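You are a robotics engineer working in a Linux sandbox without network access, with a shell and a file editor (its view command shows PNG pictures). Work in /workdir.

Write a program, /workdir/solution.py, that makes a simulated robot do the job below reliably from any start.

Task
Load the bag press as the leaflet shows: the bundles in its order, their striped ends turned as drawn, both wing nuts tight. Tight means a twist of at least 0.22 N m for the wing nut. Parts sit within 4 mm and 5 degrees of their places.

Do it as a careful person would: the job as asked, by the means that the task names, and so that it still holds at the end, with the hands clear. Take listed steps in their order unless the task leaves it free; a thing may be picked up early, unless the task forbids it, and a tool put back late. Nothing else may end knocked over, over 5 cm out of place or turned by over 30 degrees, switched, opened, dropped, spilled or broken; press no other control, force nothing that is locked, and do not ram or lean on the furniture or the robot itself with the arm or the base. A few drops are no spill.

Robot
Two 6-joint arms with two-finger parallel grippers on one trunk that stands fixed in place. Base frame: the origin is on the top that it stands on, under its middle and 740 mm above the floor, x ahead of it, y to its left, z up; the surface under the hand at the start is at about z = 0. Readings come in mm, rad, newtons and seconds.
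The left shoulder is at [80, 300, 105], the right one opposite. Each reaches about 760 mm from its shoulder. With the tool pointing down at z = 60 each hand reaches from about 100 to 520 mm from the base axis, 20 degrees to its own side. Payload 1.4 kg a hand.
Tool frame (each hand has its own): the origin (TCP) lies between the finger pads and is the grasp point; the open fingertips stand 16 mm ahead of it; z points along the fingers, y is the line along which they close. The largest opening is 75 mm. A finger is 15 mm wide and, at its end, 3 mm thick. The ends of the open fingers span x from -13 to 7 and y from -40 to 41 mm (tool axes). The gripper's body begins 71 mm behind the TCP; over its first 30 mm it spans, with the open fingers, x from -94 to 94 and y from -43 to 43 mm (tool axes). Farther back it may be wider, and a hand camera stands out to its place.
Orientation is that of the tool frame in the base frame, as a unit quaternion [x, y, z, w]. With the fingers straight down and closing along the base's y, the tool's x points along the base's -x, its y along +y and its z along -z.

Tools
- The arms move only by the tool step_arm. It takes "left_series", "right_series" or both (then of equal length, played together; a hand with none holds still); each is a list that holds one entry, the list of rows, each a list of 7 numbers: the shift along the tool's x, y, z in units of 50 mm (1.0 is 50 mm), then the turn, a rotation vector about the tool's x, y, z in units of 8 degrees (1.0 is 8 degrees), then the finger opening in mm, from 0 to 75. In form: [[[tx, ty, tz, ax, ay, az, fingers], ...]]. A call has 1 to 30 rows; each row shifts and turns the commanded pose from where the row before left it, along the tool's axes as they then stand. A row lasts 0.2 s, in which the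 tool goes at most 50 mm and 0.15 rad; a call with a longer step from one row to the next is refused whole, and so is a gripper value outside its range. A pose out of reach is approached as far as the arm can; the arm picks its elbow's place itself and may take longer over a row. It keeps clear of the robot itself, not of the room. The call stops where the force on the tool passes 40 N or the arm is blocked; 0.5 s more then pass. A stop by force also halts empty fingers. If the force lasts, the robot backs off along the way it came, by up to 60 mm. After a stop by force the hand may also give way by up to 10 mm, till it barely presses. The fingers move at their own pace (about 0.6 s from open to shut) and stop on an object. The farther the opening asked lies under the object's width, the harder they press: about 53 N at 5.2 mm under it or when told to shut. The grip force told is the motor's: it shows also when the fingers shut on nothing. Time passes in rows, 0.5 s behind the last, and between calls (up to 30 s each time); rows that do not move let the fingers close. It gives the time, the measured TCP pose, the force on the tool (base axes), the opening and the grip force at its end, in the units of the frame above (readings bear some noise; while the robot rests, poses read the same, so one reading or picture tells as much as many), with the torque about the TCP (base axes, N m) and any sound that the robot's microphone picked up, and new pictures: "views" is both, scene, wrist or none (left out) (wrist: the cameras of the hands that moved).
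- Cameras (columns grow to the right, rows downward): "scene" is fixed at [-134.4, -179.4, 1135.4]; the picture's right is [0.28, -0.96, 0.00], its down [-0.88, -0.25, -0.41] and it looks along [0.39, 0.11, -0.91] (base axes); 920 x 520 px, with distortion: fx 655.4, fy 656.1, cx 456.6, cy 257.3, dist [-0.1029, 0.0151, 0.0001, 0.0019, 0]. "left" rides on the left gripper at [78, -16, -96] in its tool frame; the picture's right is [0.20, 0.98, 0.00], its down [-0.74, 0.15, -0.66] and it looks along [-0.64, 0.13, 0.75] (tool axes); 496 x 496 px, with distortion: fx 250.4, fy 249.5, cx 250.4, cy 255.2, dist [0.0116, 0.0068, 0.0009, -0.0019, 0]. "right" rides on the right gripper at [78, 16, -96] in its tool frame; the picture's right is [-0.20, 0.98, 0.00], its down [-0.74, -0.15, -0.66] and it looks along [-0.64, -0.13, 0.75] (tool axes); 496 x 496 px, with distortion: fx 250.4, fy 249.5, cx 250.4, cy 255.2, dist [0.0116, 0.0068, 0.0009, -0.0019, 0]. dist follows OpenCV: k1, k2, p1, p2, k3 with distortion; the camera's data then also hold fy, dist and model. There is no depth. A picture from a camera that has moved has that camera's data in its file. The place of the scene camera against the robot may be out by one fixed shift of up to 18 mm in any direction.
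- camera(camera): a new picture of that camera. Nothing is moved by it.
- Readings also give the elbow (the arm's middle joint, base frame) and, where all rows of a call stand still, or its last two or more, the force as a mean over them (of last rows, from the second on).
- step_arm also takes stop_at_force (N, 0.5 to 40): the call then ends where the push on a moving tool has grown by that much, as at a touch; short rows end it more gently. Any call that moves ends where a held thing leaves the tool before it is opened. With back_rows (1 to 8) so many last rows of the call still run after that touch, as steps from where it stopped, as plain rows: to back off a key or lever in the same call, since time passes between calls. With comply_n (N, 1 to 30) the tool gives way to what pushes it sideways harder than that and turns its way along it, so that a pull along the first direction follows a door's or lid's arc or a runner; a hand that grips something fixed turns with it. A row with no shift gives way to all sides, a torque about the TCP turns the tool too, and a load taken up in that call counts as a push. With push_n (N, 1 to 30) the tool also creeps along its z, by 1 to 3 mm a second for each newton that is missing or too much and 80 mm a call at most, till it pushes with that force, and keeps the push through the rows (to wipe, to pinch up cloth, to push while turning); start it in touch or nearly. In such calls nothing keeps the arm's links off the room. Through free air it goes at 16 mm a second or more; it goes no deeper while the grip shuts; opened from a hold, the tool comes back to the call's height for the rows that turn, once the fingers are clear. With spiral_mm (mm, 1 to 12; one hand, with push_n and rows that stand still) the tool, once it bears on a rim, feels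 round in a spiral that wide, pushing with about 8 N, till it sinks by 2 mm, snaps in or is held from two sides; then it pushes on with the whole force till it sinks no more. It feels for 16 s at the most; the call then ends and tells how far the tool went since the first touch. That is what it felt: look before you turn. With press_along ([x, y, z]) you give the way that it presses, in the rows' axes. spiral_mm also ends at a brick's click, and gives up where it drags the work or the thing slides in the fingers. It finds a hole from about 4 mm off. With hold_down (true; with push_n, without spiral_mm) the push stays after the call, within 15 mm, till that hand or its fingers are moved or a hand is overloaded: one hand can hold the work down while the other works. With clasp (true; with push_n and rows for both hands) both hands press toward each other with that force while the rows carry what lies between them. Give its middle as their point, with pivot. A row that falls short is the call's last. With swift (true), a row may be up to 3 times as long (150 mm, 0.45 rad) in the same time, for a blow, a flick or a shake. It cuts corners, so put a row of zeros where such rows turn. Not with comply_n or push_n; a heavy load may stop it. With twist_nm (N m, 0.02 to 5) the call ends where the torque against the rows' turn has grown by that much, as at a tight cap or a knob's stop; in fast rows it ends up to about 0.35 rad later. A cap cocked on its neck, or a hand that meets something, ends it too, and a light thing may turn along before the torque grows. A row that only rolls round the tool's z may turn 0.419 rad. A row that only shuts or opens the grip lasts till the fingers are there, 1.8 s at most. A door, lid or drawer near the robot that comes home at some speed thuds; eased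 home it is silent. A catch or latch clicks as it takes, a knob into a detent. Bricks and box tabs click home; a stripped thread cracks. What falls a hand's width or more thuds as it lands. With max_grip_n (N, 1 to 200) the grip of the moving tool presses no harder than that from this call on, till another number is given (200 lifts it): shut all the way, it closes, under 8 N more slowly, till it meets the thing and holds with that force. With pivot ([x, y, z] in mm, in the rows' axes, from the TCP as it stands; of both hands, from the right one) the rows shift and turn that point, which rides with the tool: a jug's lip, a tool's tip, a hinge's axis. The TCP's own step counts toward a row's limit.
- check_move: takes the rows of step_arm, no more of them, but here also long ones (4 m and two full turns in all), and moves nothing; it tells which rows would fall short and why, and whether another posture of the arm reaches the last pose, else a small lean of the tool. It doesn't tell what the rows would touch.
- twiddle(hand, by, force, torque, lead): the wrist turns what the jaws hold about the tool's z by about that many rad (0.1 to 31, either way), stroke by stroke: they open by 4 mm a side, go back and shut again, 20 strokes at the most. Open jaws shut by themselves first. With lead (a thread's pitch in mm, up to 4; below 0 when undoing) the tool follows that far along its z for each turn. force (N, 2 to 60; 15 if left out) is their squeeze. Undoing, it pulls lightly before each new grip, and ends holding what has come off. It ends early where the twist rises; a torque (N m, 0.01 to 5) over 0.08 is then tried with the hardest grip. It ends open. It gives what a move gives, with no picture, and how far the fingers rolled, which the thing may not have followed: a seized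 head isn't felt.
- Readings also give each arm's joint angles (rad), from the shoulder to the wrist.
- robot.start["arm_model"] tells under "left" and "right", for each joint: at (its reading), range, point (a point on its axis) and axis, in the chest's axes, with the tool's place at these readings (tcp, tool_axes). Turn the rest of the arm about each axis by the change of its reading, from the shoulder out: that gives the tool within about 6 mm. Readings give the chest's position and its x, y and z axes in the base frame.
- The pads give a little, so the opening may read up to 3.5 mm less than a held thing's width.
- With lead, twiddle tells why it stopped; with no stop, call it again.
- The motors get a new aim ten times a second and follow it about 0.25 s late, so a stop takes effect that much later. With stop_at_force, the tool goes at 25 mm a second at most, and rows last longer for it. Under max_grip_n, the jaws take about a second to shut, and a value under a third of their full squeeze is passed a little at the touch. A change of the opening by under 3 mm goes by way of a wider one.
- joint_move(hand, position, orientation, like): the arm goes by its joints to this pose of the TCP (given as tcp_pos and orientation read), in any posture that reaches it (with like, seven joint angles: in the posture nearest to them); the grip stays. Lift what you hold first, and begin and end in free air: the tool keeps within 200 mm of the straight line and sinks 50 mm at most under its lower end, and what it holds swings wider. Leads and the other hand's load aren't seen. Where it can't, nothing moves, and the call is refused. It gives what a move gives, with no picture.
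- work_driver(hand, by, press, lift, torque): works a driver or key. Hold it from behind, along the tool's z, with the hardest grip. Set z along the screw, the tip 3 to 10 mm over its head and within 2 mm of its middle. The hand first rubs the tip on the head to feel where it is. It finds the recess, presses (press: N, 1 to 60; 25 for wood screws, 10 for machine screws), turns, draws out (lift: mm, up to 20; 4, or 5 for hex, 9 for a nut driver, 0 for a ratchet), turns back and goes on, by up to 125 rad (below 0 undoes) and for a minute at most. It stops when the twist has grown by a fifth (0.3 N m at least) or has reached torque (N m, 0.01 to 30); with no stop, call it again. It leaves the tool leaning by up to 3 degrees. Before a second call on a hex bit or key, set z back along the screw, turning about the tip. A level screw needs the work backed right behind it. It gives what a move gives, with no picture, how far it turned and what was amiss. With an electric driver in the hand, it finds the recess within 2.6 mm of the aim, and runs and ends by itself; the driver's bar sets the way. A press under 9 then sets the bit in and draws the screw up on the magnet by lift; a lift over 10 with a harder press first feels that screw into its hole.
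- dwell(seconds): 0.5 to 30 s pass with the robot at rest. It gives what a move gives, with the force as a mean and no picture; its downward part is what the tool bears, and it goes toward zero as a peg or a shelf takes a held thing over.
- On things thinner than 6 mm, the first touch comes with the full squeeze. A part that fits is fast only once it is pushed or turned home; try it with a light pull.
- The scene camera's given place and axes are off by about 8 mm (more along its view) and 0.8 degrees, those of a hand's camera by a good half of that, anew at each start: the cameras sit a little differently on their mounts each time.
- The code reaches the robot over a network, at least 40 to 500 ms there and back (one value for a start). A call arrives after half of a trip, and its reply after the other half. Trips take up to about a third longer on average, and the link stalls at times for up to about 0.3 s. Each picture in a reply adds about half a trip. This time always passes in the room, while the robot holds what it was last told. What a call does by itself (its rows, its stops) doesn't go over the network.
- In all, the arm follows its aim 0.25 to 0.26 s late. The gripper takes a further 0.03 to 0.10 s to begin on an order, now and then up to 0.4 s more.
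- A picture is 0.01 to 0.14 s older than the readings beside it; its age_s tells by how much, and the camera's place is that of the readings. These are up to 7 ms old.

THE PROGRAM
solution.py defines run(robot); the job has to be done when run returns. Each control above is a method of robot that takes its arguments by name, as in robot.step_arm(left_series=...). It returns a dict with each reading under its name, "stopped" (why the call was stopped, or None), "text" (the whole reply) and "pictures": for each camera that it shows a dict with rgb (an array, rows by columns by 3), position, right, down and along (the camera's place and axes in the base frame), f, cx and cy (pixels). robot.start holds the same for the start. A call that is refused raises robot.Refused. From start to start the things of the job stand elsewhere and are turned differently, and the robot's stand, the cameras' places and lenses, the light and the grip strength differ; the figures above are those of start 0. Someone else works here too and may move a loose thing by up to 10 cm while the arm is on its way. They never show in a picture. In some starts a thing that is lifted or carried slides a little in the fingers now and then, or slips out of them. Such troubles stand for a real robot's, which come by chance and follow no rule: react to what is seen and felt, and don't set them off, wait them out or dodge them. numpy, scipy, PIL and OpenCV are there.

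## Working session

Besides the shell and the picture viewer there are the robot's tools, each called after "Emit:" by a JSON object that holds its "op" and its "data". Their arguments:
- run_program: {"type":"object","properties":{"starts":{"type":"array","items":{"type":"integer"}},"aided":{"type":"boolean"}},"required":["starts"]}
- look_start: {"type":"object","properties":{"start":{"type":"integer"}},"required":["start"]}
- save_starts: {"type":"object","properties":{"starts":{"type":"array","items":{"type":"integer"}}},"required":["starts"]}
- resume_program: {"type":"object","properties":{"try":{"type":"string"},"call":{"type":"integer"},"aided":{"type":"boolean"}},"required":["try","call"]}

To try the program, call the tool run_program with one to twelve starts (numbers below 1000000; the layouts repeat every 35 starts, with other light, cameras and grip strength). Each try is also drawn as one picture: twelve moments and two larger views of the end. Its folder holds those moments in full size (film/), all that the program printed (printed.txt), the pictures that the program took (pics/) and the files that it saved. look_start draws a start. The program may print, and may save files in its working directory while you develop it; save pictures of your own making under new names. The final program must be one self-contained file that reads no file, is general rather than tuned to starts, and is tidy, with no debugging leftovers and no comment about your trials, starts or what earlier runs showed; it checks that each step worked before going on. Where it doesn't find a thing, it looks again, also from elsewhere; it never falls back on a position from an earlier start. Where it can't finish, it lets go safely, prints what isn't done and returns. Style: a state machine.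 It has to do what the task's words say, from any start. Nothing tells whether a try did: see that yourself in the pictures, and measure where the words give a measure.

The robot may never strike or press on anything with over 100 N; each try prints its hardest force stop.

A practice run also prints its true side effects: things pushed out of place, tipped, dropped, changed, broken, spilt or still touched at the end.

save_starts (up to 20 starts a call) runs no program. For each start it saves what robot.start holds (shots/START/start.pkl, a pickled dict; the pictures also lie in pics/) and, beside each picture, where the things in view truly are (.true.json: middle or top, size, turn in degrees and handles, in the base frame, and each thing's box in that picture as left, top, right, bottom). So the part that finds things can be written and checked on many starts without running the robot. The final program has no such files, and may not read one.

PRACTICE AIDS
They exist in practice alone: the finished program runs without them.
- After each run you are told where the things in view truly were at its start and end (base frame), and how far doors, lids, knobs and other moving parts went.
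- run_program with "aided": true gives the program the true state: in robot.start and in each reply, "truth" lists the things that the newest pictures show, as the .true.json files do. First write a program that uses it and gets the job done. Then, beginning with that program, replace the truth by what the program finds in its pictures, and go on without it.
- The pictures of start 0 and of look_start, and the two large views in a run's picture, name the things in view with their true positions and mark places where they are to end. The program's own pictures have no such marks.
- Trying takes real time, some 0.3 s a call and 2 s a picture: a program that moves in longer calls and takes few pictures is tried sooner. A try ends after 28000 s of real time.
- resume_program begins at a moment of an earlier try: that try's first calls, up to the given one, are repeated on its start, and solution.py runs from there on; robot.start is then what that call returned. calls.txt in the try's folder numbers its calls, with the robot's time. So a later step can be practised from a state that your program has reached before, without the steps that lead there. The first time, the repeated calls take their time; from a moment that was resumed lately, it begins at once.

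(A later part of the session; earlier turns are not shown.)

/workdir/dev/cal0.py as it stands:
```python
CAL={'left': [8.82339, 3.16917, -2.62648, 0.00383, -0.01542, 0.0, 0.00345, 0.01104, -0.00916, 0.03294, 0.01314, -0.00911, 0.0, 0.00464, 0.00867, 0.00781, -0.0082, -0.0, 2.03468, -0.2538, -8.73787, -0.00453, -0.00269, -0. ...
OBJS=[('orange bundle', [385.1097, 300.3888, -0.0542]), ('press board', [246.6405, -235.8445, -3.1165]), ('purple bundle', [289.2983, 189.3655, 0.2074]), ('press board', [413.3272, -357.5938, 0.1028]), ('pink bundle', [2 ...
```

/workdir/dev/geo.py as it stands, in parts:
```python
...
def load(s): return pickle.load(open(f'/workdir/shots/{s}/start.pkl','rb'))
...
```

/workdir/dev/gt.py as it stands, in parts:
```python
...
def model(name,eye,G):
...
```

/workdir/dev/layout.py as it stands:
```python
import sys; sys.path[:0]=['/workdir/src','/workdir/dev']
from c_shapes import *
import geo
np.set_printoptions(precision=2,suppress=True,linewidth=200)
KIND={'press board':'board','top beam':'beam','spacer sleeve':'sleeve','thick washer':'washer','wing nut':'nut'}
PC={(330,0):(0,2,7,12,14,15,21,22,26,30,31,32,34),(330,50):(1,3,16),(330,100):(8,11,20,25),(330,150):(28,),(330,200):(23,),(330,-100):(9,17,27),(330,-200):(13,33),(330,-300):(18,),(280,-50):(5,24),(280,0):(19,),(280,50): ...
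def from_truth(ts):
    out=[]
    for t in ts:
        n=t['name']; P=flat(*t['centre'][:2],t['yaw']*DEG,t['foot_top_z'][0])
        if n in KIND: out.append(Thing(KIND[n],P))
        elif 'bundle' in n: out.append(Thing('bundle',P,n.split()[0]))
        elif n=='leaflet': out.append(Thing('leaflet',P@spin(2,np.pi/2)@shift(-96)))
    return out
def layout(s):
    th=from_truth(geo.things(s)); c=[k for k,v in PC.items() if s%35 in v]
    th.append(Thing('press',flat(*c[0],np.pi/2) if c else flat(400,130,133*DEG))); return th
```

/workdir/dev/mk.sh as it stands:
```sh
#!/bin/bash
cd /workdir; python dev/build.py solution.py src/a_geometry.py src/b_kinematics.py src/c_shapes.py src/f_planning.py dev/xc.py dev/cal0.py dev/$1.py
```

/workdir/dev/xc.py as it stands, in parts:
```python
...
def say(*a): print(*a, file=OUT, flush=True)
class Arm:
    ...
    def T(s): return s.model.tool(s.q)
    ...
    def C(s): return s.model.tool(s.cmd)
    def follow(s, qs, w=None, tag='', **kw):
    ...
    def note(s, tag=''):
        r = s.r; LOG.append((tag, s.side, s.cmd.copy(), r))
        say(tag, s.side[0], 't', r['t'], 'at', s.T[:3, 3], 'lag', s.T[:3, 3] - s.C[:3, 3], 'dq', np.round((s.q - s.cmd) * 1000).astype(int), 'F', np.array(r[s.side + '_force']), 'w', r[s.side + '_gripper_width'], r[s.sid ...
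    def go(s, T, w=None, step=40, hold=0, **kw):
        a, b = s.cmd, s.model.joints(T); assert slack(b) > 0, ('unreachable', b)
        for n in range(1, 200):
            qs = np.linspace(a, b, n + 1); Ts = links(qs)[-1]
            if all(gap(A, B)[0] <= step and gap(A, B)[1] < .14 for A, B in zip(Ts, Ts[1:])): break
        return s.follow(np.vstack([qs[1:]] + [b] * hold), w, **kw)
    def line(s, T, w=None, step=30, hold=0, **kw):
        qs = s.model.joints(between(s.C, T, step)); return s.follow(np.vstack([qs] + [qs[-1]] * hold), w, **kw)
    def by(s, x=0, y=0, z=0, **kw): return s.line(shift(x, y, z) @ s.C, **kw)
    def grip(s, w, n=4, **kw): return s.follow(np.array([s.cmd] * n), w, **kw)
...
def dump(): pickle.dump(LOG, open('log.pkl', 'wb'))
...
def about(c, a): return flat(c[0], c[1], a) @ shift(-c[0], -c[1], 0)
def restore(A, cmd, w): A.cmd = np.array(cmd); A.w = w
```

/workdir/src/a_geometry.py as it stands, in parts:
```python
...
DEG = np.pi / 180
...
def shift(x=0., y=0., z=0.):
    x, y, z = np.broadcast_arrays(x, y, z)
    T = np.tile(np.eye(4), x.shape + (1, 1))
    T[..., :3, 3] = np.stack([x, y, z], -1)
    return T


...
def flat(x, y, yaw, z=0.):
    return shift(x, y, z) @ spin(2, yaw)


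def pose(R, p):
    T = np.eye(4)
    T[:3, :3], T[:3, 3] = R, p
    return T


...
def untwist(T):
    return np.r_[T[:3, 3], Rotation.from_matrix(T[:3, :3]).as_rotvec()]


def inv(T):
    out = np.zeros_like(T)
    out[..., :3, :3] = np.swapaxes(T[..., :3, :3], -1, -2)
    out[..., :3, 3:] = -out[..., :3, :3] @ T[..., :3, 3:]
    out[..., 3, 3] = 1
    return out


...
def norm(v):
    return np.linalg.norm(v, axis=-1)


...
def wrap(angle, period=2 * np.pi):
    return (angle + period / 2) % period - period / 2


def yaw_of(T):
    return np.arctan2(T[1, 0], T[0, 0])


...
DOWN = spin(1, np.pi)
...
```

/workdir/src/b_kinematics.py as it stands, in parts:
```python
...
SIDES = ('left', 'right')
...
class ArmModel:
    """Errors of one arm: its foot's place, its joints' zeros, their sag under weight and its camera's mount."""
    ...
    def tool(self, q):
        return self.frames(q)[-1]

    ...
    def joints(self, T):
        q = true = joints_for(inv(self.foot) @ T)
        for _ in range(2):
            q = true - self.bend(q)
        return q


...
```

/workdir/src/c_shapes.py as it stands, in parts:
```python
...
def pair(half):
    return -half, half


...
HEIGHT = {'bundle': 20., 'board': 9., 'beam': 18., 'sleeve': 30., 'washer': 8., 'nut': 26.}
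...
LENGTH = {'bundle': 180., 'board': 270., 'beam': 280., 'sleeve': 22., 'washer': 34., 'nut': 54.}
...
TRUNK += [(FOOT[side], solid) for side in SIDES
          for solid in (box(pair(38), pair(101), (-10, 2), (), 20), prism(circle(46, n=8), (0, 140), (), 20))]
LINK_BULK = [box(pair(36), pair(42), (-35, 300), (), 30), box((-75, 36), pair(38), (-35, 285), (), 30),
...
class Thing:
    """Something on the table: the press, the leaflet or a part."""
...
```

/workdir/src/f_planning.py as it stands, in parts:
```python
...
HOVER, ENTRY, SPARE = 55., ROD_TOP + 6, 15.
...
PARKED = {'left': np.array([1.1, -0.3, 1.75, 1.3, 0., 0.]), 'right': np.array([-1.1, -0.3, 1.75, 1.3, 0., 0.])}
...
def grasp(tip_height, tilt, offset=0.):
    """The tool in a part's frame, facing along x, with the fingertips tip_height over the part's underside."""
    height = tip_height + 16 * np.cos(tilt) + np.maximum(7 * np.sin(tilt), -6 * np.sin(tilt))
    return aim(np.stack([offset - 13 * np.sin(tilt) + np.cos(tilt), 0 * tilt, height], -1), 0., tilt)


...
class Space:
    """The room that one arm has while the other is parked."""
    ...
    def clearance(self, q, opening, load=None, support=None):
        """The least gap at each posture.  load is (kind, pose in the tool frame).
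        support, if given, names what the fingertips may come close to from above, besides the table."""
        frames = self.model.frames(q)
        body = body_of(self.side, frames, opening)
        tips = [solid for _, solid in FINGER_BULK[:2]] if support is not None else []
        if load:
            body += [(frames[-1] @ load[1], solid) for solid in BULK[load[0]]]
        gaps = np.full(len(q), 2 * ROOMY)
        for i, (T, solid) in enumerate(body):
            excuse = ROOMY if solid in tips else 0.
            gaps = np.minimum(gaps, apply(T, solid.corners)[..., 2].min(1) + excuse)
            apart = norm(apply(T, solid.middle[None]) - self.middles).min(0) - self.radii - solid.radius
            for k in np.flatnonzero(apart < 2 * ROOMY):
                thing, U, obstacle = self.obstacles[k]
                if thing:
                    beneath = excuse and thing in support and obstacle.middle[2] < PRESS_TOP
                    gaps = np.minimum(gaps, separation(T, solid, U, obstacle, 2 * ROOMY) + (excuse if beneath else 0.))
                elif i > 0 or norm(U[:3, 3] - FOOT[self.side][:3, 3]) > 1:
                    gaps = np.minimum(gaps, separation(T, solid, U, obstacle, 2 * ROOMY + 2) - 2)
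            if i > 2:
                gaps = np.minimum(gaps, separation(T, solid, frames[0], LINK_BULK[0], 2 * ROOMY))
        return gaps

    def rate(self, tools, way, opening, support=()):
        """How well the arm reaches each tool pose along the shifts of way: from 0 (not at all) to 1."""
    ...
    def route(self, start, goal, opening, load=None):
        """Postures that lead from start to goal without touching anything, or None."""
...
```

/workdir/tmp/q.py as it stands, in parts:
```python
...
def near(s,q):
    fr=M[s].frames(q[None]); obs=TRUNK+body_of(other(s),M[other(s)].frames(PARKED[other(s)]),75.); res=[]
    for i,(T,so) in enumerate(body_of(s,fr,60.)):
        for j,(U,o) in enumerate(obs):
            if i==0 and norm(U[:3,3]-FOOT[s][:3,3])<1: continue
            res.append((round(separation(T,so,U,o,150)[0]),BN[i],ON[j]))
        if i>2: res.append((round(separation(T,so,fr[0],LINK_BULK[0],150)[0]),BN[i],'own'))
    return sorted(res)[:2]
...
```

```bash
cd /workdir; sed -i 's/for solid in (box(pair(38), pair(101), (-10, 2), (), 20), prism/for solid in (box(pair(46), pair(110), (-10, 32), (), 20), prism/' src/c_shapes.py
sed -i "s/if not l.startswith(('left', 'right', 'chest', 't:'))/if not l.startswith(('left_', 'right_', 'chest', 't:')) and 'joints allow' not in l/" dev/xc.py
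python - <<'E'
import sys,pickle; sys.path[:0]=['/workdir/src']
L=pickle.load(open('/workdir/runs/017_start0/log.pkl','rb'))
for s in ('left','right'): print([list(map(float,c)) for t,sd,c,r in L if sd==s and r['t']<346][-1])
E
cat > dev/x10.py <<'E'
def setup(robot):
    A = {s: Arm(robot, s, CAL[s]) for s in SIDES}; models = {s: A[s].model for s in SIDES}
    press=Thing('press',flat(330.1,-.1,np.pi/2)); press.fitted=True; things=[press,Thing('leaflet', flat(595, -1, -9 * DEG) @ shift(-96))]; z=30
    for k in ('bundle','board','bundle','board','bundle','beam','sleeve','washer'):
        for x in ((0,) if LENGTH[k]>100 else pair(115)): t=Thing(k,press.pose@shift(x,0,z)); t.fitted=True; things.append(t)
        z+=HEIGHT[k]
    return A,models,press,things
def find(r, name, near):
    ts = [x for x in r.get('truth') or [] if name in x['name']]
    return min(ts, key=lambda x: norm(np.array(x['centre'][:2]) - near[:2])) if ts else None
def creep(a, T0, T1, **kw):
    q = a.cmd + a.model.joints(T1) - a.model.joints(T0) + .6 * (a.model.joints(T0) - a.q); a.follow(np.array([(a.cmd + q) / 2, q]), **kw)
def stroke_range(sp,c,z):
    yaws=np.arange(-180,180,5)*DEG; tilts=np.arange(8,44,3)*DEG
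    Q=np.minimum(*[sp.rate(flat(*c,yaws,z)[None]@grasp(h+0*tilts,tilts)[:,None],shift(z=[0,8]),w,[o[0] for o in sp.obstacles if o[0] and o[0].fitted]) for h,w in((4,21.),(4,70.))])>.45
    best=(0,)
    for t,row in zip(tilts,Q):
        for i in range(len(yaws)):
            n=np.argmin(np.r_[np.roll(row,-i),False])
            if n>best[0]: best=(n,t,yaws[i],yaws[i]+(n-1)*5*DEG)
    return best[1:]
def run(robot):
    A,models,press,things=setup(robot)
    restore(A['left'],LCMD,46.5); restore(A['right'],RCMD,45.8)
    def travel(a, q, load=None, w=None, **kw):
        way = Space(models, a.side, things).route(a.cmd, q, a.w if w is None else w, load); assert way is not None
        for k, b in enumerate(way): a.go(a.model.tool(b), w=w, tag='travel', **(kw if k == len(way) - 1 else {}))
    try:
        travel(A['left'],PARKED['left']); a=A['right']; c=(press.pose@shift(-115))[:2,3]
        tilt,lo,hi=stroke_range(Space(models,'right',things),c,164); say(np.degrees([tilt,lo,hi]))
        G=grasp(3.,tilt); P=flat(243,-143,100*DEG); goal=flat(*c,hi,172)
        travel(a,a.model.joints(shift(z=HOVER)@P@G),w=40); T=P@G
        a.line(shift(z=4) @ T, step=15, tag='down'); creep(a, shift(z=4) @ T, T, tag='at'); a.grip(0, views='wrist', tag='grip'); a.line(shift(z=HOVER) @ T, views='wrist', tag='lift'); say(find(a.r,'nut',P[:3,3]))
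        at = lambda z, d=(0, 0): shift(*d, z - goal[2, 3]) @ goal @ G
        travel(a,a.model.joints(at(190)),load=('nut',inv(G)),views='wrist')
        for d in [(0, 0), (1.2, 0), (-1.2, 0), (0, 1.2), (0, -1.2), (1.2, 1.2), (-1.2, -1.2), (1.2, -1.2), (-1.2, 1.2)]:
            a.line(at(184, d), step=5, tag='over'); zs = (184, 181, 178.5, 175, 171)
            for z0, z1 in zip(zs, zs[1:]):
                if z1 > 176: creep(a, at(z0, d), at(z1, d), tag='creep', views='wrist')
                else: a.by(z=z1 - z0, step=2, tag='enter', views='wrist')
            x = find(a.r, 'nut', c); say(x)
            if x['foot_top_z'][0] < 173.6 and x['tilt'] < 2: break
        a.by(z=-2); yaw=hi; z=172.; total=0
        for k in range(30):
            n=int((yaw-lo)/(6*DEG)); C=a.C; dq=[]
            a.follow(a.model.joints(np.array([shift(z=-1.5*j/60)@about(c,-j*6*DEG)@C for j in range(1,n+1)])),tag='turn',views='wrist',twist_nm=.15); x=find(a.r,'nut',c); total+=n*6
            say('   ',total,x['foot_top_z'],x['yaw'],'tq',a.r['right_ft_torque'])
            if a.r['stopped']: break
            a.grip(68,tag='open'); z=x['foot_top_z'][0]; psi=x['yaw']*DEG
            yaw=max(y for y in np.arange(lo,hi+.01,DEG) if abs(wrap(y-psi,np.pi))<20*DEG or abs(wrap(y-psi,np.pi))>83*DEG)
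            h=4 if abs(wrap(yaw-psi,np.pi))<1 else 7
            a.follow(a.model.joints(flat(*c,np.linspace(lo,yaw,int((yaw-lo)/.13)+2),z)@grasp(h,tilt)),tag='back',views='wrist'); a.grip(0,tag='shut',views='wrist')
        say('CMD',list(map(float,a.cmd)))
    finally: dump()
E
```

```text
[-0.5480780367875767, -0.0329960828918102, 1.531792440255368, 1.1687506179241136, 0.22684437940808372, 0.45609658370506195]
[-1.1000000000000003, -0.2999992673433029, 1.750001543259517, 1.3000092420184632, 1.1019471358210409e-06, -1.960237527853792e-16]
```

```bash
cd /workdir; echo "LCMD=[-0.5480780367875767, -0.0329960828918102, 1.531792440255368, 1.1687506179241136, 0.22684437940808372, 0.45609658370506195]; RCMD=[-1.1,-.3,1.75,1.3,0,0]" >> dev/x10.py; bash dev/mk.sh x10
```

```text
(no output)
```

Emit:
{"op": "resume_program", "data": {"try": "017_start0", "call": 218, "aided": true}}

```text
start 0: the program crashed; ended at 350 s after 1 calls; force stops 0; side effects: none; picture: runs/020_start0/film.png
truly, at the start (base frame, mm): orange bundle middle [385.0, 299.0, 10.0], turned -3.0 degrees; press board middle [247.0, -235.0, 5.0], turned -179.0 degrees; purple bundle middle [289.0, 188.0, 10.0], turned 12.0 degrees; press board middle [413.0, -356.0, 5.0], turned 6.0 degrees; pink bundle middle [268.0, 394.0, 10.0], turned -168.0 degrees; top beam middle [298.0, -488.0, 9.0], turned -162.0 degrees; spacer sleeve middle [421.0, -54.0, 15.0], turned 66.0 degrees; spacer sleeve middle [412.0, 217.0, 15.0], turned -18.0 degrees; thick washer middle [97.0, -145.0, 4.0], turned -83.0 degrees; thick washer middle [175.0, 31.0, 4.0], turned 167.0 degrees; wing nut middle [211.0, 96.0, 13.0], turned -10.0 degrees; wing nut middle [243.0, -143.0, 13.0], turned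 100.0 degrees; blotting paper ream middle [650.0, 440.0, 15.0], turned -88.0 degrees; leaflet middle [595.0, -1.0, 133.0], turned -99.0 degrees
truly, at the end (base frame, mm): orange bundle middle [329.0, -1.0, 40.0], turned -90.0 degrees; press board middle [331.0, 0.0, 54.0], turned -90.0 degrees; purple bundle middle [330.0, -1.0, 69.0], turned 89.0 degrees; press board middle [330.0, 1.0, 83.0], turned 90.0 degrees; pink bundle middle [332.0, 1.0, 98.0], turned -89.0 degrees; top beam middle [329.0, -1.0, 117.0], turned -90.0 degrees; spacer sleeve middle [330.0, -114.0, 141.0], turned 3.0 degrees; spacer sleeve middle [330.0, 114.0, 141.0], turned -1.0 degrees; thick washer middle [330.0, 116.0, 160.0], turned 7.0 degrees; thick washer middle [329.0, -115.0, 160.0], turned 130.0 degrees; wing nut middle [211.0, 96.0, 13.0], turned -10.0 degrees; wing nut middle [243.0, -143.0, 13.0], turned 100.0 degrees
Traceback (most recent call last):
  File "solution.py", line 637, in run
    tilt,lo,hi=stroke_range(Space(models,'right',things),c,164); say(np.degrees([tilt,lo,hi]))
    ^^^^^^^^^^
ValueError: not enough values to unpack (expected 3, got 0)
```

```bash
cd /workdir; grep -v "^creep\|^open\|^back\|^travel" runs/020*/out.txt | cut -c1-190 | sed "s/'name': 'wing nut', //; s/'size'.*'yaw'/yaw/"
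```

```text
(no output)
```

```bash
cd /workdir; sed -i 's/beneath = excuse and thing in support and obstacle.middle\[2\] < PRESS_TOP/beneath = excuse and thing in support/' src/f_planning.py; bash dev/mk.sh x10; cat > tmp/q.py <<'E'
import sys; sys.path[:0]=['/workdir/src','/workdir/dev']
from layout import *
from f_planning import *
import os; os.chdir('/workdir/tmp')
exec(open('/workdir/dev/x10.py').read())
rng=np.random.default_rng(0)
for off in (0,4,-4):
  e=np.zeros(24); e[9]=off*DEG; e[0]=4.2*off
  models={s:ArmModel(s,e) for s in SIDES}
  for c in [(330,0,90),(330,100,90),(330,200,90),(330,-300,90),(280,0,90),(230,0,90),(400,80,47)]:
    press=Thing('press',flat(c[0],c[1],c[2]*DEG)); press.fitted=True; things=[press,Thing('leaflet', flat(c[0]+265, c[1], 0) @ shift(-96))]; z=30
    for k in ('bundle','board','bundle','board','bundle','beam','sleeve','washer'):
        for x in ((0,) if LENGTH[k]>100 else pair(115)): t=Thing(k,press.pose@shift(x,0,z)); t.fitted=True; things.append(t)
        z+=HEIGHT[k]
    print(off,c,[[np.degrees(stroke_range(Space(models,s,things),(press.pose@shift(x))[:2,3],168)).round().astype(int).tolist() for s in SIDES] for x in (115,-115)])
E
OMP_NUM_THREADS=1 python tmp/q.py
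```

```text
0 (330, 0, 90) [[[29, -100, 30], [41, 5, 110]], [[41, -110, -5], [29, -30, 100]]]
0 (330, 100, 90) [[[38, -80, 50], []], [[41, -115, 15], [38, -20, 110]]]
0 (330, 200, 90) [[[23, -60, 65], []], [[38, -105, 30], [38, 0, 110]]]
0 (330, -300, 90) [[[41, -85, -40], [38, -45, 90]], [[], [38, -90, 45]]]
0 (280, 0, 90) [[[26, -105, 25], [41, 5, 120]], [[41, -120, -5], [26, -25, 105]]]
0 (230, 0, 90) [[[26, -110, 15], [41, 10, 130]], [[41, -130, -10], [26, -15, 110]]]
0 (400, 80, 47) [[[41, -80, 45], []], [[38, -115, 15], [41, -15, 115]]]
4 (330, 0, 90) [[[23, -105, 35], [41, 5, 115]], [[41, -115, -5], [23, -35, 105]]]
4 (330, 100, 90) [[[17, -90, 50], []], [[38, -120, 15], [41, -20, 120]]]
4 (330, 200, 90) [[[20, -65, 75], []], [[23, -110, 30], [41, -5, 115]]]
4 (330, -300, 90) [[[41, -90, -35], [17, -45, 95]], [[], [17, -95, 45]]]
4 (280, 0, 90) [[[23, -115, 30], [41, 5, 125]], [[41, -125, -5], [23, -30, 115]]]
4 (230, 0, 90) [[[20, -120, 20], [41, 5, 135]], [[41, -135, -5], [20, -20, 120]]]
4 (400, 80, 47) [[[38, -85, 45], []], [[35, -120, 15], [38, -20, 120]]]
-4 (330, 0, 90) [[[35, -95, 30], [41, 10, 100]], [[41, -100, -10], [35, -30, 95]]]
-4 (330, 100, 90) [[[38, -80, 45], []], [[38, -105, 10], [38, -15, 105]]]
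-4 (330, 200, 90) [[[41, -60, 65], []], [[38, -100, 25], [41, 0, 105]]]
-4 (330, -300, 90) [[[41, -75, -45], [38, -40, 85]], [[], [38, -85, 40]]]
-4 (280, 0, 90) [[[38, -100, 25], [41, 10, 115]], [[41, -115, -10], [38, -25, 100]]]
-4 (230, 0, 90) [[[38, -105, 15], [38, 10, 120]], [[38, -120, -10], [38, -15, 105]]]
-4 (400, 80, 47) [[[41, -75, 40], []], [[41, -110, 15], [41, -15, 110]]]
```

Emit:
{"op": "resume_program", "data": {"try": "017_start0", "call": 218, "aided": true}}

```text
start 0: the program crashed; ended at 363 s after 8 calls; force stops 0; side effects: pr nut1 is still touched; picture: runs/021_start0/film.png
truly, at the start (base frame, mm): orange bundle middle [385.0, 299.0, 10.0], turned -3.0 degrees; press board middle [247.0, -235.0, 5.0], turned -179.0 degrees; purple bundle middle [289.0, 188.0, 10.0], turned 12.0 degrees; press board middle [413.0, -356.0, 5.0], turned 6.0 degrees; pink bundle middle [268.0, 394.0, 10.0], turned -168.0 degrees; top beam middle [298.0, -488.0, 9.0], turned -162.0 degrees; spacer sleeve middle [421.0, -54.0, 15.0], turned 66.0 degrees; spacer sleeve middle [412.0, 217.0, 15.0], turned -18.0 degrees; thick washer middle [97.0, -145.0, 4.0], turned -83.0 degrees; thick washer middle [175.0, 31.0, 4.0], turned 167.0 degrees; wing nut middle [211.0, 96.0, 13.0], turned -10.0 degrees; wing nut middle [243.0, -143.0, 13.0], turned 100.0 degrees; blotting paper ream middle [650.0, 440.0, 15.0], turned -88.0 degrees; leaflet middle [595.0, -1.0, 133.0], turned -99.0 degrees
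truly, at the end (base frame, mm): orange bundle middle [329.0, -1.0, 40.0], turned -90.0 degrees; press board middle [331.0, 0.0, 54.0], turned -90.0 degrees; purple bundle middle [330.0, -1.0, 69.0], turned 89.0 degrees; press board middle [330.0, 1.0, 83.0], turned 90.0 degrees; pink bundle middle [332.0, 1.0, 98.0], turned -89.0 degrees; top beam middle [329.0, -1.0, 117.0], turned -90.0 degrees; spacer sleeve middle [330.0, -114.0, 141.0], turned 3.0 degrees; spacer sleeve middle [330.0, 114.0, 141.0], turned -1.0 degrees; thick washer middle [330.0, 116.0, 160.0], turned 7.0 degrees; thick washer middle [329.0, -115.0, 160.0], turned 130.0 degrees; wing nut middle [211.0, 96.0, 13.0], turned -10.0 degrees; wing nut middle [263.0, -110.0, 215.0], turned 119.0 degrees; leaflet middle [595.0, -1.0, 133.0], turned -99.0 degrees
Traceback (most recent call last):
  File "solution.py", line 642, in run
    travel(a,a.model.joints(at(190)),load=('nut',inv(G)),views='wrist')
    ~~~~~~^^^^^^^^^^^^^^^^^^^^^^^^^^^^^^^^^^^^^^^^^^^^^^^^^^^^^^^^^^^^^
  File "solution.py", line 634, in travel
    for k, b in enumerate(way): a.go(a.model.tool(b), w=w, tag='travel', **(kw if k == len(way) - 1 else {}))
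                                ~~~~^^^^^^^^^^^^^^^^^^^^^^^^^^^^^^^^^^^^^^^^^^^^^^^^^^^^^^^^^^^^^^^^^^^^^^^^^
  File "solution.py", line 581, in go
    a, b = s.cmd, s.model.joints(T); assert slack(b) > 0, ('unreachable', b)
                                            ^^^^^^^^^^^^
AssertionError: ('unreachable', array([ 0.55,  0.18,  1.25,  1.54, -0.36, -1.27]))
```

```bash
cd /workdir; grep -v "^creep\|^open\|^back\|^travel" runs/021*/out.txt | cut -c1-190 | sed "s/'name': 'wing nut', //; s/'size'.*'yaw'/yaw/"
```

```text
[ 20. -35. 105.]
down r t 357.8 at [ 242.7  -147.41   26.49] lag [-0.9  -0.95  2.06] dq [ 4 -9 -2 10  7  1] F [0.1 0.8 1.9] w 39.8 0.2  
at r t 358.7 at [ 243.8  -147.12   21.28] lag [-0.32 -1.21  2.09] dq [  4 -10  -1   9  10   3] F [-1.3  0.9  3. ] w 39.8 0.0  
grip r t 360.3 at [ 243.53 -146.75   20.79] lag [-0.59 -0.84  1.6 ] dq [ 6 -8 -1  7 10  3] F [-0.8  0.6  0.1] w 20.0 52.9  
lift r t 361.3 at [ 243.24 -146.11   76.16] lag [-0.37  0.34  0.73] dq [ 7 -6  2 -2  6  4] F [ 0.5  0.1 -3. ] w 20.0 53.4  
{'centre': [245.0, -143.0, 68.0], yaw: 100.0, 'tilt': 0, 'foot_top_z': [55.0, 82.0]}
```

```bash
cd /workdir; sed -i "s/stroke_range(Space(models,'right',things),c,164)/stroke_range(Space(models,'right',things),c,183)/" dev/x10.py; bash dev/mk.sh x10
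```

```text
(no output)
```

Emit:
{"op": "resume_program", "data": {"try": "017_start0", "call": 218, "aided": true}}

```text
start 0: the program ran to its end; ended at 655 s after 112 calls; force stops 0; side effects: pr nut1 is still touched; picture: runs/022_start0/film.png
truly, at the start (base frame, mm): orange bundle middle [385.0, 299.0, 10.0], turned -3.0 degrees; press board middle [247.0, -235.0, 5.0], turned -179.0 degrees; purple bundle middle [289.0, 188.0, 10.0], turned 12.0 degrees; press board middle [413.0, -356.0, 5.0], turned 6.0 degrees; pink bundle middle [268.0, 394.0, 10.0], turned -168.0 degrees; top beam middle [298.0, -488.0, 9.0], turned -162.0 degrees; spacer sleeve middle [421.0, -54.0, 15.0], turned 66.0 degrees; spacer sleeve middle [412.0, 217.0, 15.0], turned -18.0 degrees; thick washer middle [97.0, -145.0, 4.0], turned -83.0 degrees; thick washer middle [175.0, 31.0, 4.0], turned 167.0 degrees; wing nut middle [211.0, 96.0, 13.0], turned -10.0 degrees; wing nut middle [243.0, -143.0, 13.0], turned 100.0 degrees; blotting paper ream middle [650.0, 440.0, 15.0], turned -88.0 degrees; leaflet middle [595.0, -1.0, 133.0], turned -99.0 degrees
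truly, at the end (base frame, mm): orange bundle middle [329.0, -1.0, 40.0], turned -90.0 degrees; press board middle [331.0, 0.0, 54.0], turned -90.0 degrees; purple bundle middle [330.0, -1.0, 69.0], turned 89.0 degrees; press board middle [330.0, 1.0, 83.0], turned 90.0 degrees; pink bundle middle [332.0, 1.0, 98.0], turned -89.0 degrees; top beam middle [330.0, -1.0, 117.0], turned -90.0 degrees; spacer sleeve middle [330.0, -115.0, 140.0], turned 2.0 degrees; spacer sleeve middle [330.0, 114.0, 143.0], turned -1.0 degrees; thick washer middle [330.0, 116.0, 162.0], turned 7.0 degrees; thick washer middle [330.0, -115.0, 159.0], turned 129.0 degrees; wing nut middle [211.0, 96.0, 13.0], turned -10.0 degrees; wing nut middle [330.0, -115.0, 176.0], turned 27.0 degrees; leaflet middle [595.0, -1.0, 133.0], turned -99.0 degrees
```

```bash
cd /workdir; grep -v "^creep\|^open\|^back\|^travel" runs/022*/out.txt | cut -c1-190 | sed "s/'name': 'wing nut', //; s/'size'.*'yaw'/yaw/"
```

```text
[ 29. -30. 100.]
down r t 357.8 at [ 241.78 -147.69   26.87] lag [-2.16  0.66  2.49] dq [  8 -13  -1   9   1   7] F [ 0.4 -0.9  1.7] w 39.8 0.1  
at r t 358.8 at [ 242.47 -148.48   20.55] lag [-2.72  0.29  1.67] dq [  8 -14   3   6   1  10] F [-1.   0.5  3. ] w 39.8 0.0  
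grip r t 360.3 at [ 242.15 -149.05   19.45] lag [-3.04 -0.28  0.57] dq [  5 -15   9   0   0  11] F [2.  1.1 2.3] w 19.8 52.8  
lift r t 361.3 at [ 242.3  -147.58   76.01] lag [-1.64  0.77  0.62] dq [ 6 -9  4 -2 -1  7] F [ 0.  -0.2 -3. ] w 19.8 53.4  
{'centre': [243.0, -143.0, 70.0], yaw: 100.0, 'tilt': 0, 'foot_top_z': [57.0, 83.0]}
over r t 365.3 at [ 328.97 -120.51  205.21] lag [-2.07 -0.06  0.82] dq [ 4 -5  2  3  2  7] F [4.7 1.6 3.2] w 19.8 53.6  
enter r t 368.2 at [ 330.67 -120.2   194.93] lag [-2.54  0.01  0.66] dq [ 6 -8  6 -1  5 11] F [5.5 1.6 3.3] w 19.8 53.2  
enter r t 369.2 at [ 330.38 -119.96  191.23] lag [-2.83  0.25  0.96] dq [ 7 -7  3  1  5 15] F [4.2 1.2 4. ] w 19.8 53.4  
{'centre': [330.0, -115.0, 185.0], yaw: 100.0, 'tilt': 0, 'foot_top_z': [172.0, 198.0]}
 r t 369.9 at [ 330.57 -120.24  190.92] lag [-2.64 -0.03  2.65] dq [ 6 -6 -5  8  5 13] F [3.7 1.6 6.7] w 19.8 52.9  
turn r t 377.1 at [ 325.65 -113.42  189.7 ] lag [1.52 1.19 1.96] dq [  5  -4   0 -10  11  -7] F [-0.9 -2.8 -1.8] w 19.8 52.7  
    126 [171.0, 197.0] -25.0 tq [-0.05, 0.09, 0.07]
shut r t 383.8 at [ 327.95 -118.74  196.55] lag [-0.38  1.49  1.16] dq [10 -3 -2 -3 10  3] F [2.5 0.5 2.3] w 52.2 52.8  
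turn r t 389.6 at [ 326.49 -113.61  196.03] lag [ 1.31 -0.8   1.04] dq [  3   2  -4   0  13 -11] F [ 0.8 -2.7  0.2] w 52.2 52.9  
    222 [171.0, 197.0] -120.0 tq [-0.09, -0.01, 0.07]
shut r t 396.7 at [ 328.43 -120.03  194.03] lag [-0.63  0.4   1.64] dq [ 5 -5 -1 -1  8  9] F [ 0.   0.3 -0.5] w 18.5 53.0  
turn r t 402.2 at [ 325.61 -112.95  193.39] lag [ 0.26 -0.48  1.45] dq [ 3 -2 -2  0  9 -9] F [ 0.  -2.1  0.5] w 18.5 52.8  
    330 [170.0, 197.0] 130.0 tq [0.09, 0.02, 0.12]
shut r t 408.4 at [ 326.96 -119.3   196.67] lag [ 0.63 -0.3   2.28] dq [ 3 -1 -7  3 10 -2] F [1.1 3.2 4. ] w 52.2 52.7  
turn r t 413.0 at [ 326.13 -113.23  195.97] lag [ 0.91 -0.51  1.88] dq [  5  -1  -3  -4  13 -28] F [1.1 1.4 2.5] w 52.2 52.6  
    402 [170.0, 196.0] 59.0 tq [-0.33, 0.22, 0.11]
shut r t 420.1 at [ 328.74 -119.74  192.7 ] lag [-0.22  0.67  1.31] dq [ 5 -6  2 -5  6  5] F [-3.  -1.2 -0.5] w 18.5 53.1  
turn r t 425.5 at [ 326.05 -112.76  192.15] lag [ 0.65 -0.37  1.22] dq [ 4  3 -6  4 11 -8] F [ 0.2 -4.6  0.5] w 18.5 53.6  
    510 [170.0, 196.0] -51.0 tq [0.15, 0.16, 0.11]
shut r t 431.8 at [ 326.48 -119.34  195.82] lag [ 0.21 -0.4   1.43] dq [ 3  0 -6  5 10  4] F [0.4 1.5 2.5] w 52.2 53.1  
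turn r t 436.4 at [ 325.42 -113.32  195.69] lag [ 0.16 -0.68  1.6 ] dq [  1  -2  -4   1   5 -16] F [ 0.5 -1.2  0.2] w 52.2 52.8  
    582 [169.0, 196.0] -122.0 tq [-0.26, 0.09, 0.1]
shut r t 443.6 at [ 328.53 -120.13  191.69] lag [-0.34  0.26  1.31] dq [ 2 -3 -1  0  2  3] F [-1.7 -0.2  0.2] w 18.5 53.1  
turn r t 449.6 at [ 325.55 -113.47  191.43] lag [ 0.37 -0.67  1.47] dq [  0  -3  -2  -2   2 -17] F [-1.7 -3.6 -0.4] w 18.5 53.0  
    684 [169.0, 195.0] 135.0 tq [0.0, -0.14, 0.14]
shut r t 455.9 at [ 328.15 -118.38  196.26] lag [1.47 0.94 2.87] dq [  2   5 -15   5   6   6] F [-3.2 -0.9 -1.3] w 52.2 53.3  
turn r t 459.4 at [ 327.   -113.79  195.83] lag [ 1.73 -1.15  2.77] dq [  0  -1  -7  -2   9 -24] F [ 0.2 -2.3  0.2] w 52.2 52.5  
    762 [169.0, 195.0] 58.0 tq [-0.13, -0.03, 0.09]
shut r t 466.5 at [ 328.67 -118.56  192.43] lag [-0.21  1.83  2.04] dq [  5   4 -12   6   1   6] F [-0.3 -0.8 -1. ] w 18.5 53.1  
turn r t 472.5 at [ 326.47 -113.66  192.06] lag [ 1.29 -0.85  2.09] dq [  1   0  -6   0   9 -15] F [ 2.8 -1.7  0.8] w 18.5 52.8  
    864 [168.0, 194.0] -45.0 tq [0.08, 0.14, 0.09]
shut r t 478.8 at [ 328.28 -117.4   194.87] lag [1.59 1.92 2.48] dq [  3   3 -10  -2   1   2] F [2.7 1.5 5.1] w 52.2 53.1  
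turn r t 482.8 at [ 327.74 -113.49  194.82] lag [ 2.48 -0.86  2.76] dq [  1   6 -15   7  16  -2] F [ 0.6 -5.5 -0.3] w 52.2 52.9  
    942 [168.0, 194.0] -123.0 tq [0.13, 0.04, 0.11]
shut r t 489.9 at [ 329.06 -118.97  191.36] lag [0.28 1.4  1.97] dq [  4   4 -12   5   2   6] F [-2.  -1.  -0.2] w 18.5 52.6  
turn r t 495.6 at [ 326.94 -113.37  191.03] lag [ 1.72 -0.65  2.07] dq [  3   5 -11   5  15  -6] F [-0.1 -4.5  0.2] w 18.5 53.4  
    1044 [167.0, 194.0] 133.0 tq [0.21, 0.15, 0.09]
shut r t 501.9 at [ 327.03 -117.79  193.69] lag [0.49 1.41 2.31] dq [  5   2 -10   3   6   5] F [-0.6  0.  -0.3] w 52.2 52.9  
turn r t 505.9 at [ 327.09 -113.32  193.23] lag [ 1.74 -0.85  2.17] dq [  1   4 -11   5  12  -9] F [-1.1 -4.6  0.4] w 52.2 52.5  
    1122 [167.0, 193.0] 55.0 tq [0.16, 0.08, 0.1]
shut r t 512.6 at [ 328.98 -119.01  191.01] lag [0.38 1.31 2.63] dq [  5   5 -15   8   4   5] F [1.7 1.2 2.8] w 18.8 53.8  
turn r t 518.6 at [ 327.04 -113.36  190.13] lag [ 1.74 -0.81  2.17] dq [ -1   6 -14   7   8 -16] F [-1.9 -6.3 -0.7] w 18.5 53.0  
    1224 [167.0, 193.0] -48.0 tq [0.23, -0.03, 0.11]
shut r t 524.9 at [ 327.86 -116.82  194.57] lag [1.4  2.31 3.19] dq [  7   8 -19   7   7   4] F [0.1 0.3 0.3] w 52.2 53.2  
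turn r t 528.9 at [ 327.89 -113.57  194.2 ] lag [ 2.5  -1.19  3.14] dq [ -1  10 -22  14  13  -6] F [-1.9 -5.8  1.4] w 52.2 52.9  
    1302 [166.0, 193.0] -127.0 tq [0.18, -0.12, 0.09]
shut r t 535.8 at [ 329.01 -118.03  190.23] lag [0.59 2.23 2.84] dq [  4  11 -22  13  -2   3] F [2.  0.9 0.4] w 18.5 53.4  
turn r t 541.0 at [ 327.69 -113.44  189.84] lag [ 2.29 -1.05  2.87] dq [ -2   7 -18   8   9 -21] F [-0.6 -4.8  0.9] w 18.5 52.7  
    1404 [166.0, 192.0] 129.0 tq [0.02, -0.01, 0.07]
shut r t 547.3 at [ 328.03 -117.09  194.02] lag [1.76 1.85 3.63] dq [  6   8 -21   7  10   7] F [2.9 1.4 1.9] w 52.2 52.3  
turn r t 551.0 at [ 327.55 -113.51  193.41] lag [ 2.28 -0.88  3.32] dq [  1  11 -23  16  16  -4] F [-2.1 -6.5 -0.4] w 52.2 53.1  
    1476 [166.0, 192.0] 57.0 tq [0.22, -0.19, 0.05]
shut r t 558.1 at [ 329.06 -118.57  191.23] lag [0.28 1.79 3.84] dq [  4  11 -27  19  -1   4] F [1.5 0.5 1.9] w 18.5 52.7  
turn r t 563.3 at [ 326.93 -113.18  190.52] lag [ 1.71 -0.46  3.56] dq [  2   7 -20  12  13  -9] F [-1.6 -6.   0.2] w 18.5 53.1  
    1578 [165.0, 191.0] -46.0 tq [0.16, 0.04, 0.05]
shut r t 569.7 at [ 328.97 -117.21  193.53] lag [2.36 2.05 4.14] dq [  0  12 -26  11  -2   1] F [-0.1 -1.1  0.5] w 52.2 52.8  
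turn r t 574.2 at [ 327.98 -113.61  193.1 ] lag [ 2.68 -1.05  4.04] dq [  1  12 -26  20  19   7] F [-2.2 -8.5  0.1] w 52.2 52.7  
    1656 [165.0, 191.0] -125.0 tq [0.75, -0.38, 0.09]
shut r t 581.3 at [ 329.11 -117.65  189.47] lag [0.51 2.67 3.09] dq [  7  13 -26  15   1   5] F [3.  0.2 3.2] w 18.5 52.8  
turn r t 586.9 at [ 327.97 -113.75  189.08] lag [ 2.66 -1.2   3.12] dq [  0  16 -28  20  15  -9] F [-0.7 -5.3 -0.4] w 18.5 53.4  
    1758 [164.0, 191.0] 132.0 tq [0.04, 0.12, 0.08]
shut r t 593.2 at [ 328.65 -116.93  191.97] lag [2.18 2.2  3.58] dq [  5  11 -23   8   6   3] F [1.6 0.6 1.6] w 52.2 52.9  
turn r t 596.7 at [ 328.42 -113.69  192.06] lag [ 3.03 -1.3   4.  ] dq [  0  15 -31  23  18   5] F [ 0.3 -7.2  0.5] w 52.2 52.7  
    1836 [164.0, 190.0] 53.0 tq [0.56, -0.32, 0.01]
shut r t 603.6 at [ 329.44 -116.87  188.58] lag [1.02 3.4  3.2 ] dq [  6  14 -26  12  -2   8] F [0.8 0.1 0.3] w 18.5 52.4  
turn r t 608.4 at [ 328.81 -113.63  188.51] lag [ 3.42 -1.24  3.55] dq [ -2  20 -34  24  16  -8] F [-2.  -8.3 -3.9] w 18.5 53.9  
    1938 [164.0, 190.0] -50.0 tq [0.36, -0.32, 0.1]
shut r t 615.1 at [ 327.9  -116.78  192.05] lag [1.57 2.22 3.66] dq [  5  10 -23  10   5   2] F [-0.3  0.1  0.6] w 52.2 53.1  
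turn r t 619.8 at [ 327.88 -113.71  192.31] lag [ 2.66 -0.99  4.23] dq [ -2  14 -32  23  12   1] F [ 0.1 -6.  -0.3] w 52.2 52.8  
    2010 [163.0, 190.0] -123.0 tq [0.54, -0.11, 0.1]
shut r t 626.9 at [ 329.46 -117.8   188.09] lag [0.68 2.56 3.71] dq [  3  18 -34  24  -5   3] F [-1.9 -1.  -0.1] w 18.5 53.5  
turn r t 633.3 at [ 327.92 -113.58  187.59] lag [ 2.7  -0.86  3.63] dq [  0  19 -34  25  15  -7] F [-2.6 -9.1 -2.2] w 18.5 53.3  
    2112 [163.0, 189.0] 134.0 tq [0.45, -0.34, 0.12]
shut r t 639.6 at [ 329.41 -116.32  191.32] lag [2.8  2.94 3.94] dq [  7  15 -29  10   8   3] F [1.4 2.9 3.6] w 52.0 52.7  
turn r t 644.4 at [ 329.36 -113.7   191.36] lag [ 4.06 -1.15  4.3 ] dq [ -1  19 -35  22  20  -7] F [-1.  -8.7 -1.6] w 51.8 52.0  
    2190 [163.0, 189.0] 55.0 tq [0.4, -0.17, 0.14]
shut r t 651.7 at [ 329.99 -117.23  188.9 ] lag [1.38 3.08 4.51] dq [  4  25 -44  30  -3   4] F [1.  1.6 0.4] w 18.5 53.3  
turn r t 654.9 at [ 329.75 -115.68  188.31] lag [ 4.44 -3.13  4.35] dq [ -152  -182   195  -346  -521 -1296] F [-3.1 -0.4  0.6] w 18.5 52.7 stopped in row 8 (right hand): the torque grew by 
    2292 [163.0, 189.0] 27.0 tq [-0.08, -0.18, -0.07]
CMD [0.6034541069823527, -0.11195642636441072, 1.6991336548783311, 0.9758524962884707, -0.06509483953065238, -0.10345800971465736]
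```

```bash
cd /workdir; tail -2 runs/022*/calls.txt; python - <<'E'
import sys,pickle; sys.path[:0]=['/workdir/src']
L=pickle.load(open('/workdir/runs/022_start0/log.pkl','rb'))
print([l for l in L[-1][3]['text'].split('\n') if not l.startswith(('left','chest'))]); print(list(map(float,L[-2][2])))
E
cat > dev/x11.py <<'E'
def run(robot):
    A,models,press,things=setup(robot); a=A['right']; c=(press.pose@shift(-115))[:2,3]; tilt=29*DEG
    a.w=0
    try:
        for k in range(4):
          for j in range(12):
            a.follow(a.model.joints(np.array([about(c,-i*2*DEG)@a.C for i in (1,2,3,3,3)])),tag='t',views='wrist' if j%4==3 else 'none')
            x=find(a.r,'nut',c); say('   ',k,j,'lag %.1f'%np.degrees(untwist(a.T@inv(a.C))[5]),'hand %.1f'%np.degrees(yaw_of(a.T@DOWN)),a.r['right_ft_torque'],x and (x['yaw'],x['foot_top_z'][0]),a.r['stopped'],[l for l in a.r['text'].split('\n') if 'sound' in l or 'crack' in l])
            if a.r['stopped'] or yaw_of(a.C@DOWN)<-25*DEG: break
          a.grip(68,tag='open',views='wrist'); x=find(a.r,'nut',c); a.cmd=a.q; z=x['foot_top_z'][0]; psi=x['yaw']*DEG; lo=yaw_of(a.C@DOWN)
          yaw=max(y for y in np.arange(-30,100)*DEG if abs(wrap(y-psi,np.pi))<20*DEG or abs(wrap(y-psi,np.pi))>83*DEG)
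          h=4 if abs(wrap(yaw-psi,np.pi))<1 else 7
          a.follow(a.model.joints(flat(*c,np.linspace(lo,yaw,int(abs(yaw-lo)/.13)+2),z)@grasp(h,tilt)),tag='back'); a.grip(0,tag='shut'); say('    grip',a.r['right_gripper_width'])
    finally: dump()
E
cat > dev/mk.sh <<'E'
#!/bin/bash
cd /workdir; F=""; for a in "$@"; do F="$F dev/$a.py"; done
python dev/build.py solution.py src/a_geometry.py src/b_kinematics.py src/c_shapes.py src/f_planning.py dev/xc.py dev/cal0.py $F
E
bash dev/mk.sh x10 x11
```

```text
329 651.7 s step_arm
330 654.9 s step_arm
['t: 654.9', 'right_tcp_pos: [329.1, -106.9, 198.2]', 'right_orientation: [-0.34, 0.896, 0.101, 0.267]', 'right_force: [-3.1, -0.4, 0.6]', 'right_ft_torque: [-0.08, -0.18, -0.07]', 'right_gripper_width: 18.5', 'right_gripper_force: 52.7', 'right_joint angles: [0.604, -0.11, 0.0, 1.696, 0.977, 1.506, -0.103]', 'right_elbow: [53.0, -305.0, 367.2]', "right joints allow a turn about the tool's z of: [2.269, -1.92]", 'stopped in row 8 (right hand): the torque grew by the amount asked; the commanded pose is now the measured one']
[0.506561722384606, -0.05157721021854779, 1.6443852430120651, 1.10348196581294, -0.3757899486588369, -0.7254490259798345]
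```

Emit:
{"op": "resume_program", "data": {"try": "022_start0", "call": 330, "aided": true}}

```text
start 0: the program ran to its end; ended at 753 s after 59 calls; force stops 0; side effects: pr nut1 is still touched; picture: runs/023_start0/film.png
truly, at the start (base frame, mm): orange bundle middle [385.0, 299.0, 10.0], turned -3.0 degrees; press board middle [247.0, -235.0, 5.0], turned -179.0 degrees; purple bundle middle [289.0, 188.0, 10.0], turned 12.0 degrees; press board middle [413.0, -356.0, 5.0], turned 6.0 degrees; pink bundle middle [268.0, 394.0, 10.0], turned -168.0 degrees; top beam middle [298.0, -488.0, 9.0], turned -162.0 degrees; spacer sleeve middle [421.0, -54.0, 15.0], turned 66.0 degrees; spacer sleeve middle [412.0, 217.0, 15.0], turned -18.0 degrees; thick washer middle [97.0, -145.0, 4.0], turned -83.0 degrees; thick washer middle [175.0, 31.0, 4.0], turned 167.0 degrees; wing nut middle [211.0, 96.0, 13.0], turned -10.0 degrees; wing nut middle [243.0, -143.0, 13.0], turned 100.0 degrees; blotting paper ream middle [650.0, 440.0, 15.0], turned -88.0 degrees; leaflet middle [595.0, -1.0, 133.0], turned -99.0 degrees
truly, at the end (base frame, mm): orange bundle middle [329.0, -1.0, 40.0], turned -90.0 degrees; press board middle [331.0, 0.0, 54.0], turned -90.0 degrees; purple bundle middle [330.0, -1.0, 69.0], turned 89.0 degrees; press board middle [331.0, 1.0, 83.0], turned 90.0 degrees; pink bundle middle [332.0, 1.0, 98.0], turned -89.0 degrees; top beam middle [330.0, -1.0, 118.0], turned -90.0 degrees; spacer sleeve middle [331.0, -115.0, 139.0], turned 2.0 degrees; spacer sleeve middle [331.0, 114.0, 145.0], turned -1.0 degrees; thick washer middle [330.0, 116.0, 164.0], turned 7.0 degrees; thick washer middle [330.0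, -116.0, 158.0], turned 129.0 degrees; wing nut middle [211.0, 96.0, 13.0], turned -10.0 degrees; wing nut middle [330.0, -115.0, 176.0], turned 22.0 degrees; leaflet middle [595.0, -1.0, 133.0], turned -99.0 degrees
```

```bash
cd /workdir; grep "^   " runs/023*/out.txt | cut -c1-190
```

```text
    0 0 lag 1.2 hand 36.2 [-0.03, 0.16, 0.26] (22.0, 163.0) None []
    0 1 lag 3.4 hand 32.4 [-0.04, 0.07, 0.61] (22.0, 163.0) None []
    0 2 lag 0.6 hand 23.4 [-0.05, 0.08, 0.18] (25.0, 163.0) None []
    0 3 lag 2.0 hand 19.1 [-0.1, 0.0, 0.46] (22.0, 163.0) None []
    0 4 lag 4.2 hand 15.6 [-0.21, -0.24, 0.75] (22.0, 163.0) None []
    0 5 lag 4.8 hand 10.2 [-0.26, -0.23, 0.89] (22.0, 163.0) None []
    0 6 lag 5.3 hand 4.8 [-0.42, -0.11, 0.95] (22.0, 163.0) None []
    0 7 lag 5.6 hand -1.0 [-0.4, -0.26, 1.11] (22.0, 163.0) None []
    0 8 lag 6.4 hand -6.2 [-0.38, -0.3, 1.31] (22.0, 163.0) None []
    0 9 lag 5.0 hand -14.1 [-0.32, -0.08, 1.07] (22.0, 163.0) None []
    0 10 lag 4.6 hand -20.7 [-0.24, -0.05, 1.05] (22.0, 163.0) None []
    grip 18.8
    1 0 lag 4.3 hand 39.7 [0.07, 0.09, 0.74] (22.0, 163.0) None []
    1 1 lag 3.8 hand 33.4 [0.04, -0.06, 0.66] (22.0, 163.0) None []
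    1 2 lag 3.3 hand 26.8 [0.03, -0.02, 0.54] (22.0, 163.0) None []
    1 3 lag 2.3 hand 19.5 [-0.01, 0.12, 0.46] (22.0, 163.0) None []
    1 4 lag 1.6 hand 12.8 [0.14, 0.01, 0.3] (22.0, 163.0) None []
    1 5 lag 1.2 hand 6.3 [0.07, -0.02, 0.15] (22.0, 163.0) None []
    1 6 lag 1.4 hand 0.4 [0.08, 0.0, 0.19] (22.0, 163.0) None []
    1 7 lag 3.2 hand -3.3 [0.28, -0.08, 0.69] (22.0, 163.0) None []
    1 8 lag 5.6 hand -6.5 [0.73, 0.21, 1.37] (22.0, 163.0) None []
    1 9 lag 5.6 hand -12.5 [0.83, 0.3, 1.39] (22.0, 163.0) None []
    1 10 lag 8.4 hand -15.1 [0.67, 0.15, 1.95] (22.0, 163.0) None []
    1 11 lag 12.0 hand -16.7 [0.38, 0.5, 2.63] (22.0, 163.0) None []
    grip 18.8
    2 0 lag 3.7 hand 39.2 [0.02, 0.08, 0.76] (22.0, 163.0) None []
    2 1 lag 3.0 hand 32.6 [0.12, 0.03, 0.67] (22.0, 163.0) None []
    2 2 lag 2.5 hand 26.2 [0.05, 0.06, 0.58] (22.0, 163.0) None []
    2 3 lag 2.0 hand 19.4 [-0.05, 0.12, 0.42] (22.0, 163.0) None []
    2 4 lag 1.4 hand 12.7 [0.1, 0.02, 0.28] (22.0, 163.0) None []
    2 5 lag 0.4 hand 5.4 [0.0, 0.13, 0.13] (22.0, 163.0) None []
    2 6 lag 1.2 hand 0.4 [0.11, 0.02, 0.22] (22.0, 163.0) None []
    2 7 lag 3.1 hand -3.5 [0.11, 0.03, 0.68] (22.0, 163.0) None []
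    2 8 lag 4.5 hand -7.7 [0.77, 0.19, 1.22] (22.0, 163.0) None []
    2 9 lag 5.8 hand -12.3 [0.84, 0.27, 1.59] (22.0, 163.0) None []
    2 10 lag 8.9 hand -14.4 [0.62, 0.15, 2.11] (22.0, 163.0) None []
    2 11 lag 12.4 hand -15.9 [0.41, 0.42, 2.84] (22.0, 163.0) None []
    grip 18.8
    3 0 lag 3.4 hand 39.0 [0.03, 0.15, 0.78] (22.0, 163.0) None []
    3 1 lag 3.6 hand 33.2 [0.04, -0.01, 0.7] (22.0, 163.0) None []
    3 2 lag 2.5 hand 26.1 [0.08, 0.05, 0.58] (22.0, 163.0) None []
    3 3 lag 1.9 hand 19.4 [-0.06, 0.14, 0.45] (22.0, 163.0) None []
    3 4 lag 1.2 hand 12.6 [0.08, 0.05, 0.25] (22.0, 163.0) None []
    3 5 lag 0.6 hand 5.8 [0.09, 0.08, 0.2] (22.0, 163.0) None []
    3 6 lag 0.8 hand 0.1 [0.19, 0.04, 0.21] (22.0, 163.0) None []
    3 7 lag 3.2 hand -3.2 [0.18, 0.08, 0.74] (22.0, 163.0) None []
    3 8 lag 5.1 hand -7.0 [0.8, 0.24, 1.39] (22.0, 163.0) None []
    3 9 lag 5.2 hand -12.7 [0.84, 0.32, 1.45] (22.0, 163.0) None []
    3 10 lag 8.1 hand -15.1 [0.61, 0.28, 2.13] (22.0, 163.0) None []
    3 11 lag 11.8 hand -16.6 [0.48, 0.31, 2.8] (22.0, 163.0) None []
    grip 18.8
```

```bash
cd /workdir; cat > dev/x12.py <<'E'
def run(robot):
    A,models,press,things=setup(robot); a=A['right']; c=(press.pose@shift(-115))[:2,3]
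    def travel(a, q, load=None, w=None, **kw):
        way = Space(models, a.side, things).route(a.cmd, q, a.w if w is None else w, load); assert way is not None
        for k, b in enumerate(way): a.go(a.model.tool(b), w=w, tag='travel', **(kw if k == len(way) - 1 else {}))
    try:
        a.grip(68); a.by(z=25); travel(a,PARKED['right']); a=A['left']; a.r=A['right'].r; a.cmd=PARKED['left']
        T=flat(*c,-63*DEG,163)@grasp(8,41*DEG); travel(a,a.model.joints(shift(z=30)@T),w=70); a.line(T,step=10); a.grip(0,views='wrist'); say('    grip',a.r['left_gripper_width'],find(a.r,'nut',c))
        def step(d):
            a.follow(a.model.joints(np.array([about(c,-d*DEG)@a.C]*3)),tag='t',views='wrist')
            x=find(a.r,'nut',c); tq=a.r['left_ft_torque'][2]; say('    %+.0f cmd %.1f hand %.1f'%(d,np.degrees(yaw_of(a.C@DOWN)),np.degrees(yaw_of(a.T@DOWN))),tq,x and x['yaw'],[l for l in a.r['text'].split('\n') if not l.startswith(('left','right','chest','t:'))] or ''); return tq
        for lim in (.3,.9):
            for j in range(6): step(-3)
            for j in range(30):
                if step(4 if j<3 else 1.)>lim: break
        for j in range(12): step(-1.)
    finally: dump()
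E
bash dev/mk.sh x10 x12; grep -c . runs/023*/out.txt; python - <<'E'
import sys,pickle; sys.path[:0]=['/workdir/src']
L=pickle.load(open('/workdir/runs/023_start0/log.pkl','rb'))
print({l for x in L for l in x[3]['text'].split('\n') if not l.startswith(('left','right','chest','t:'))})
E
```

```text
110
set()
```

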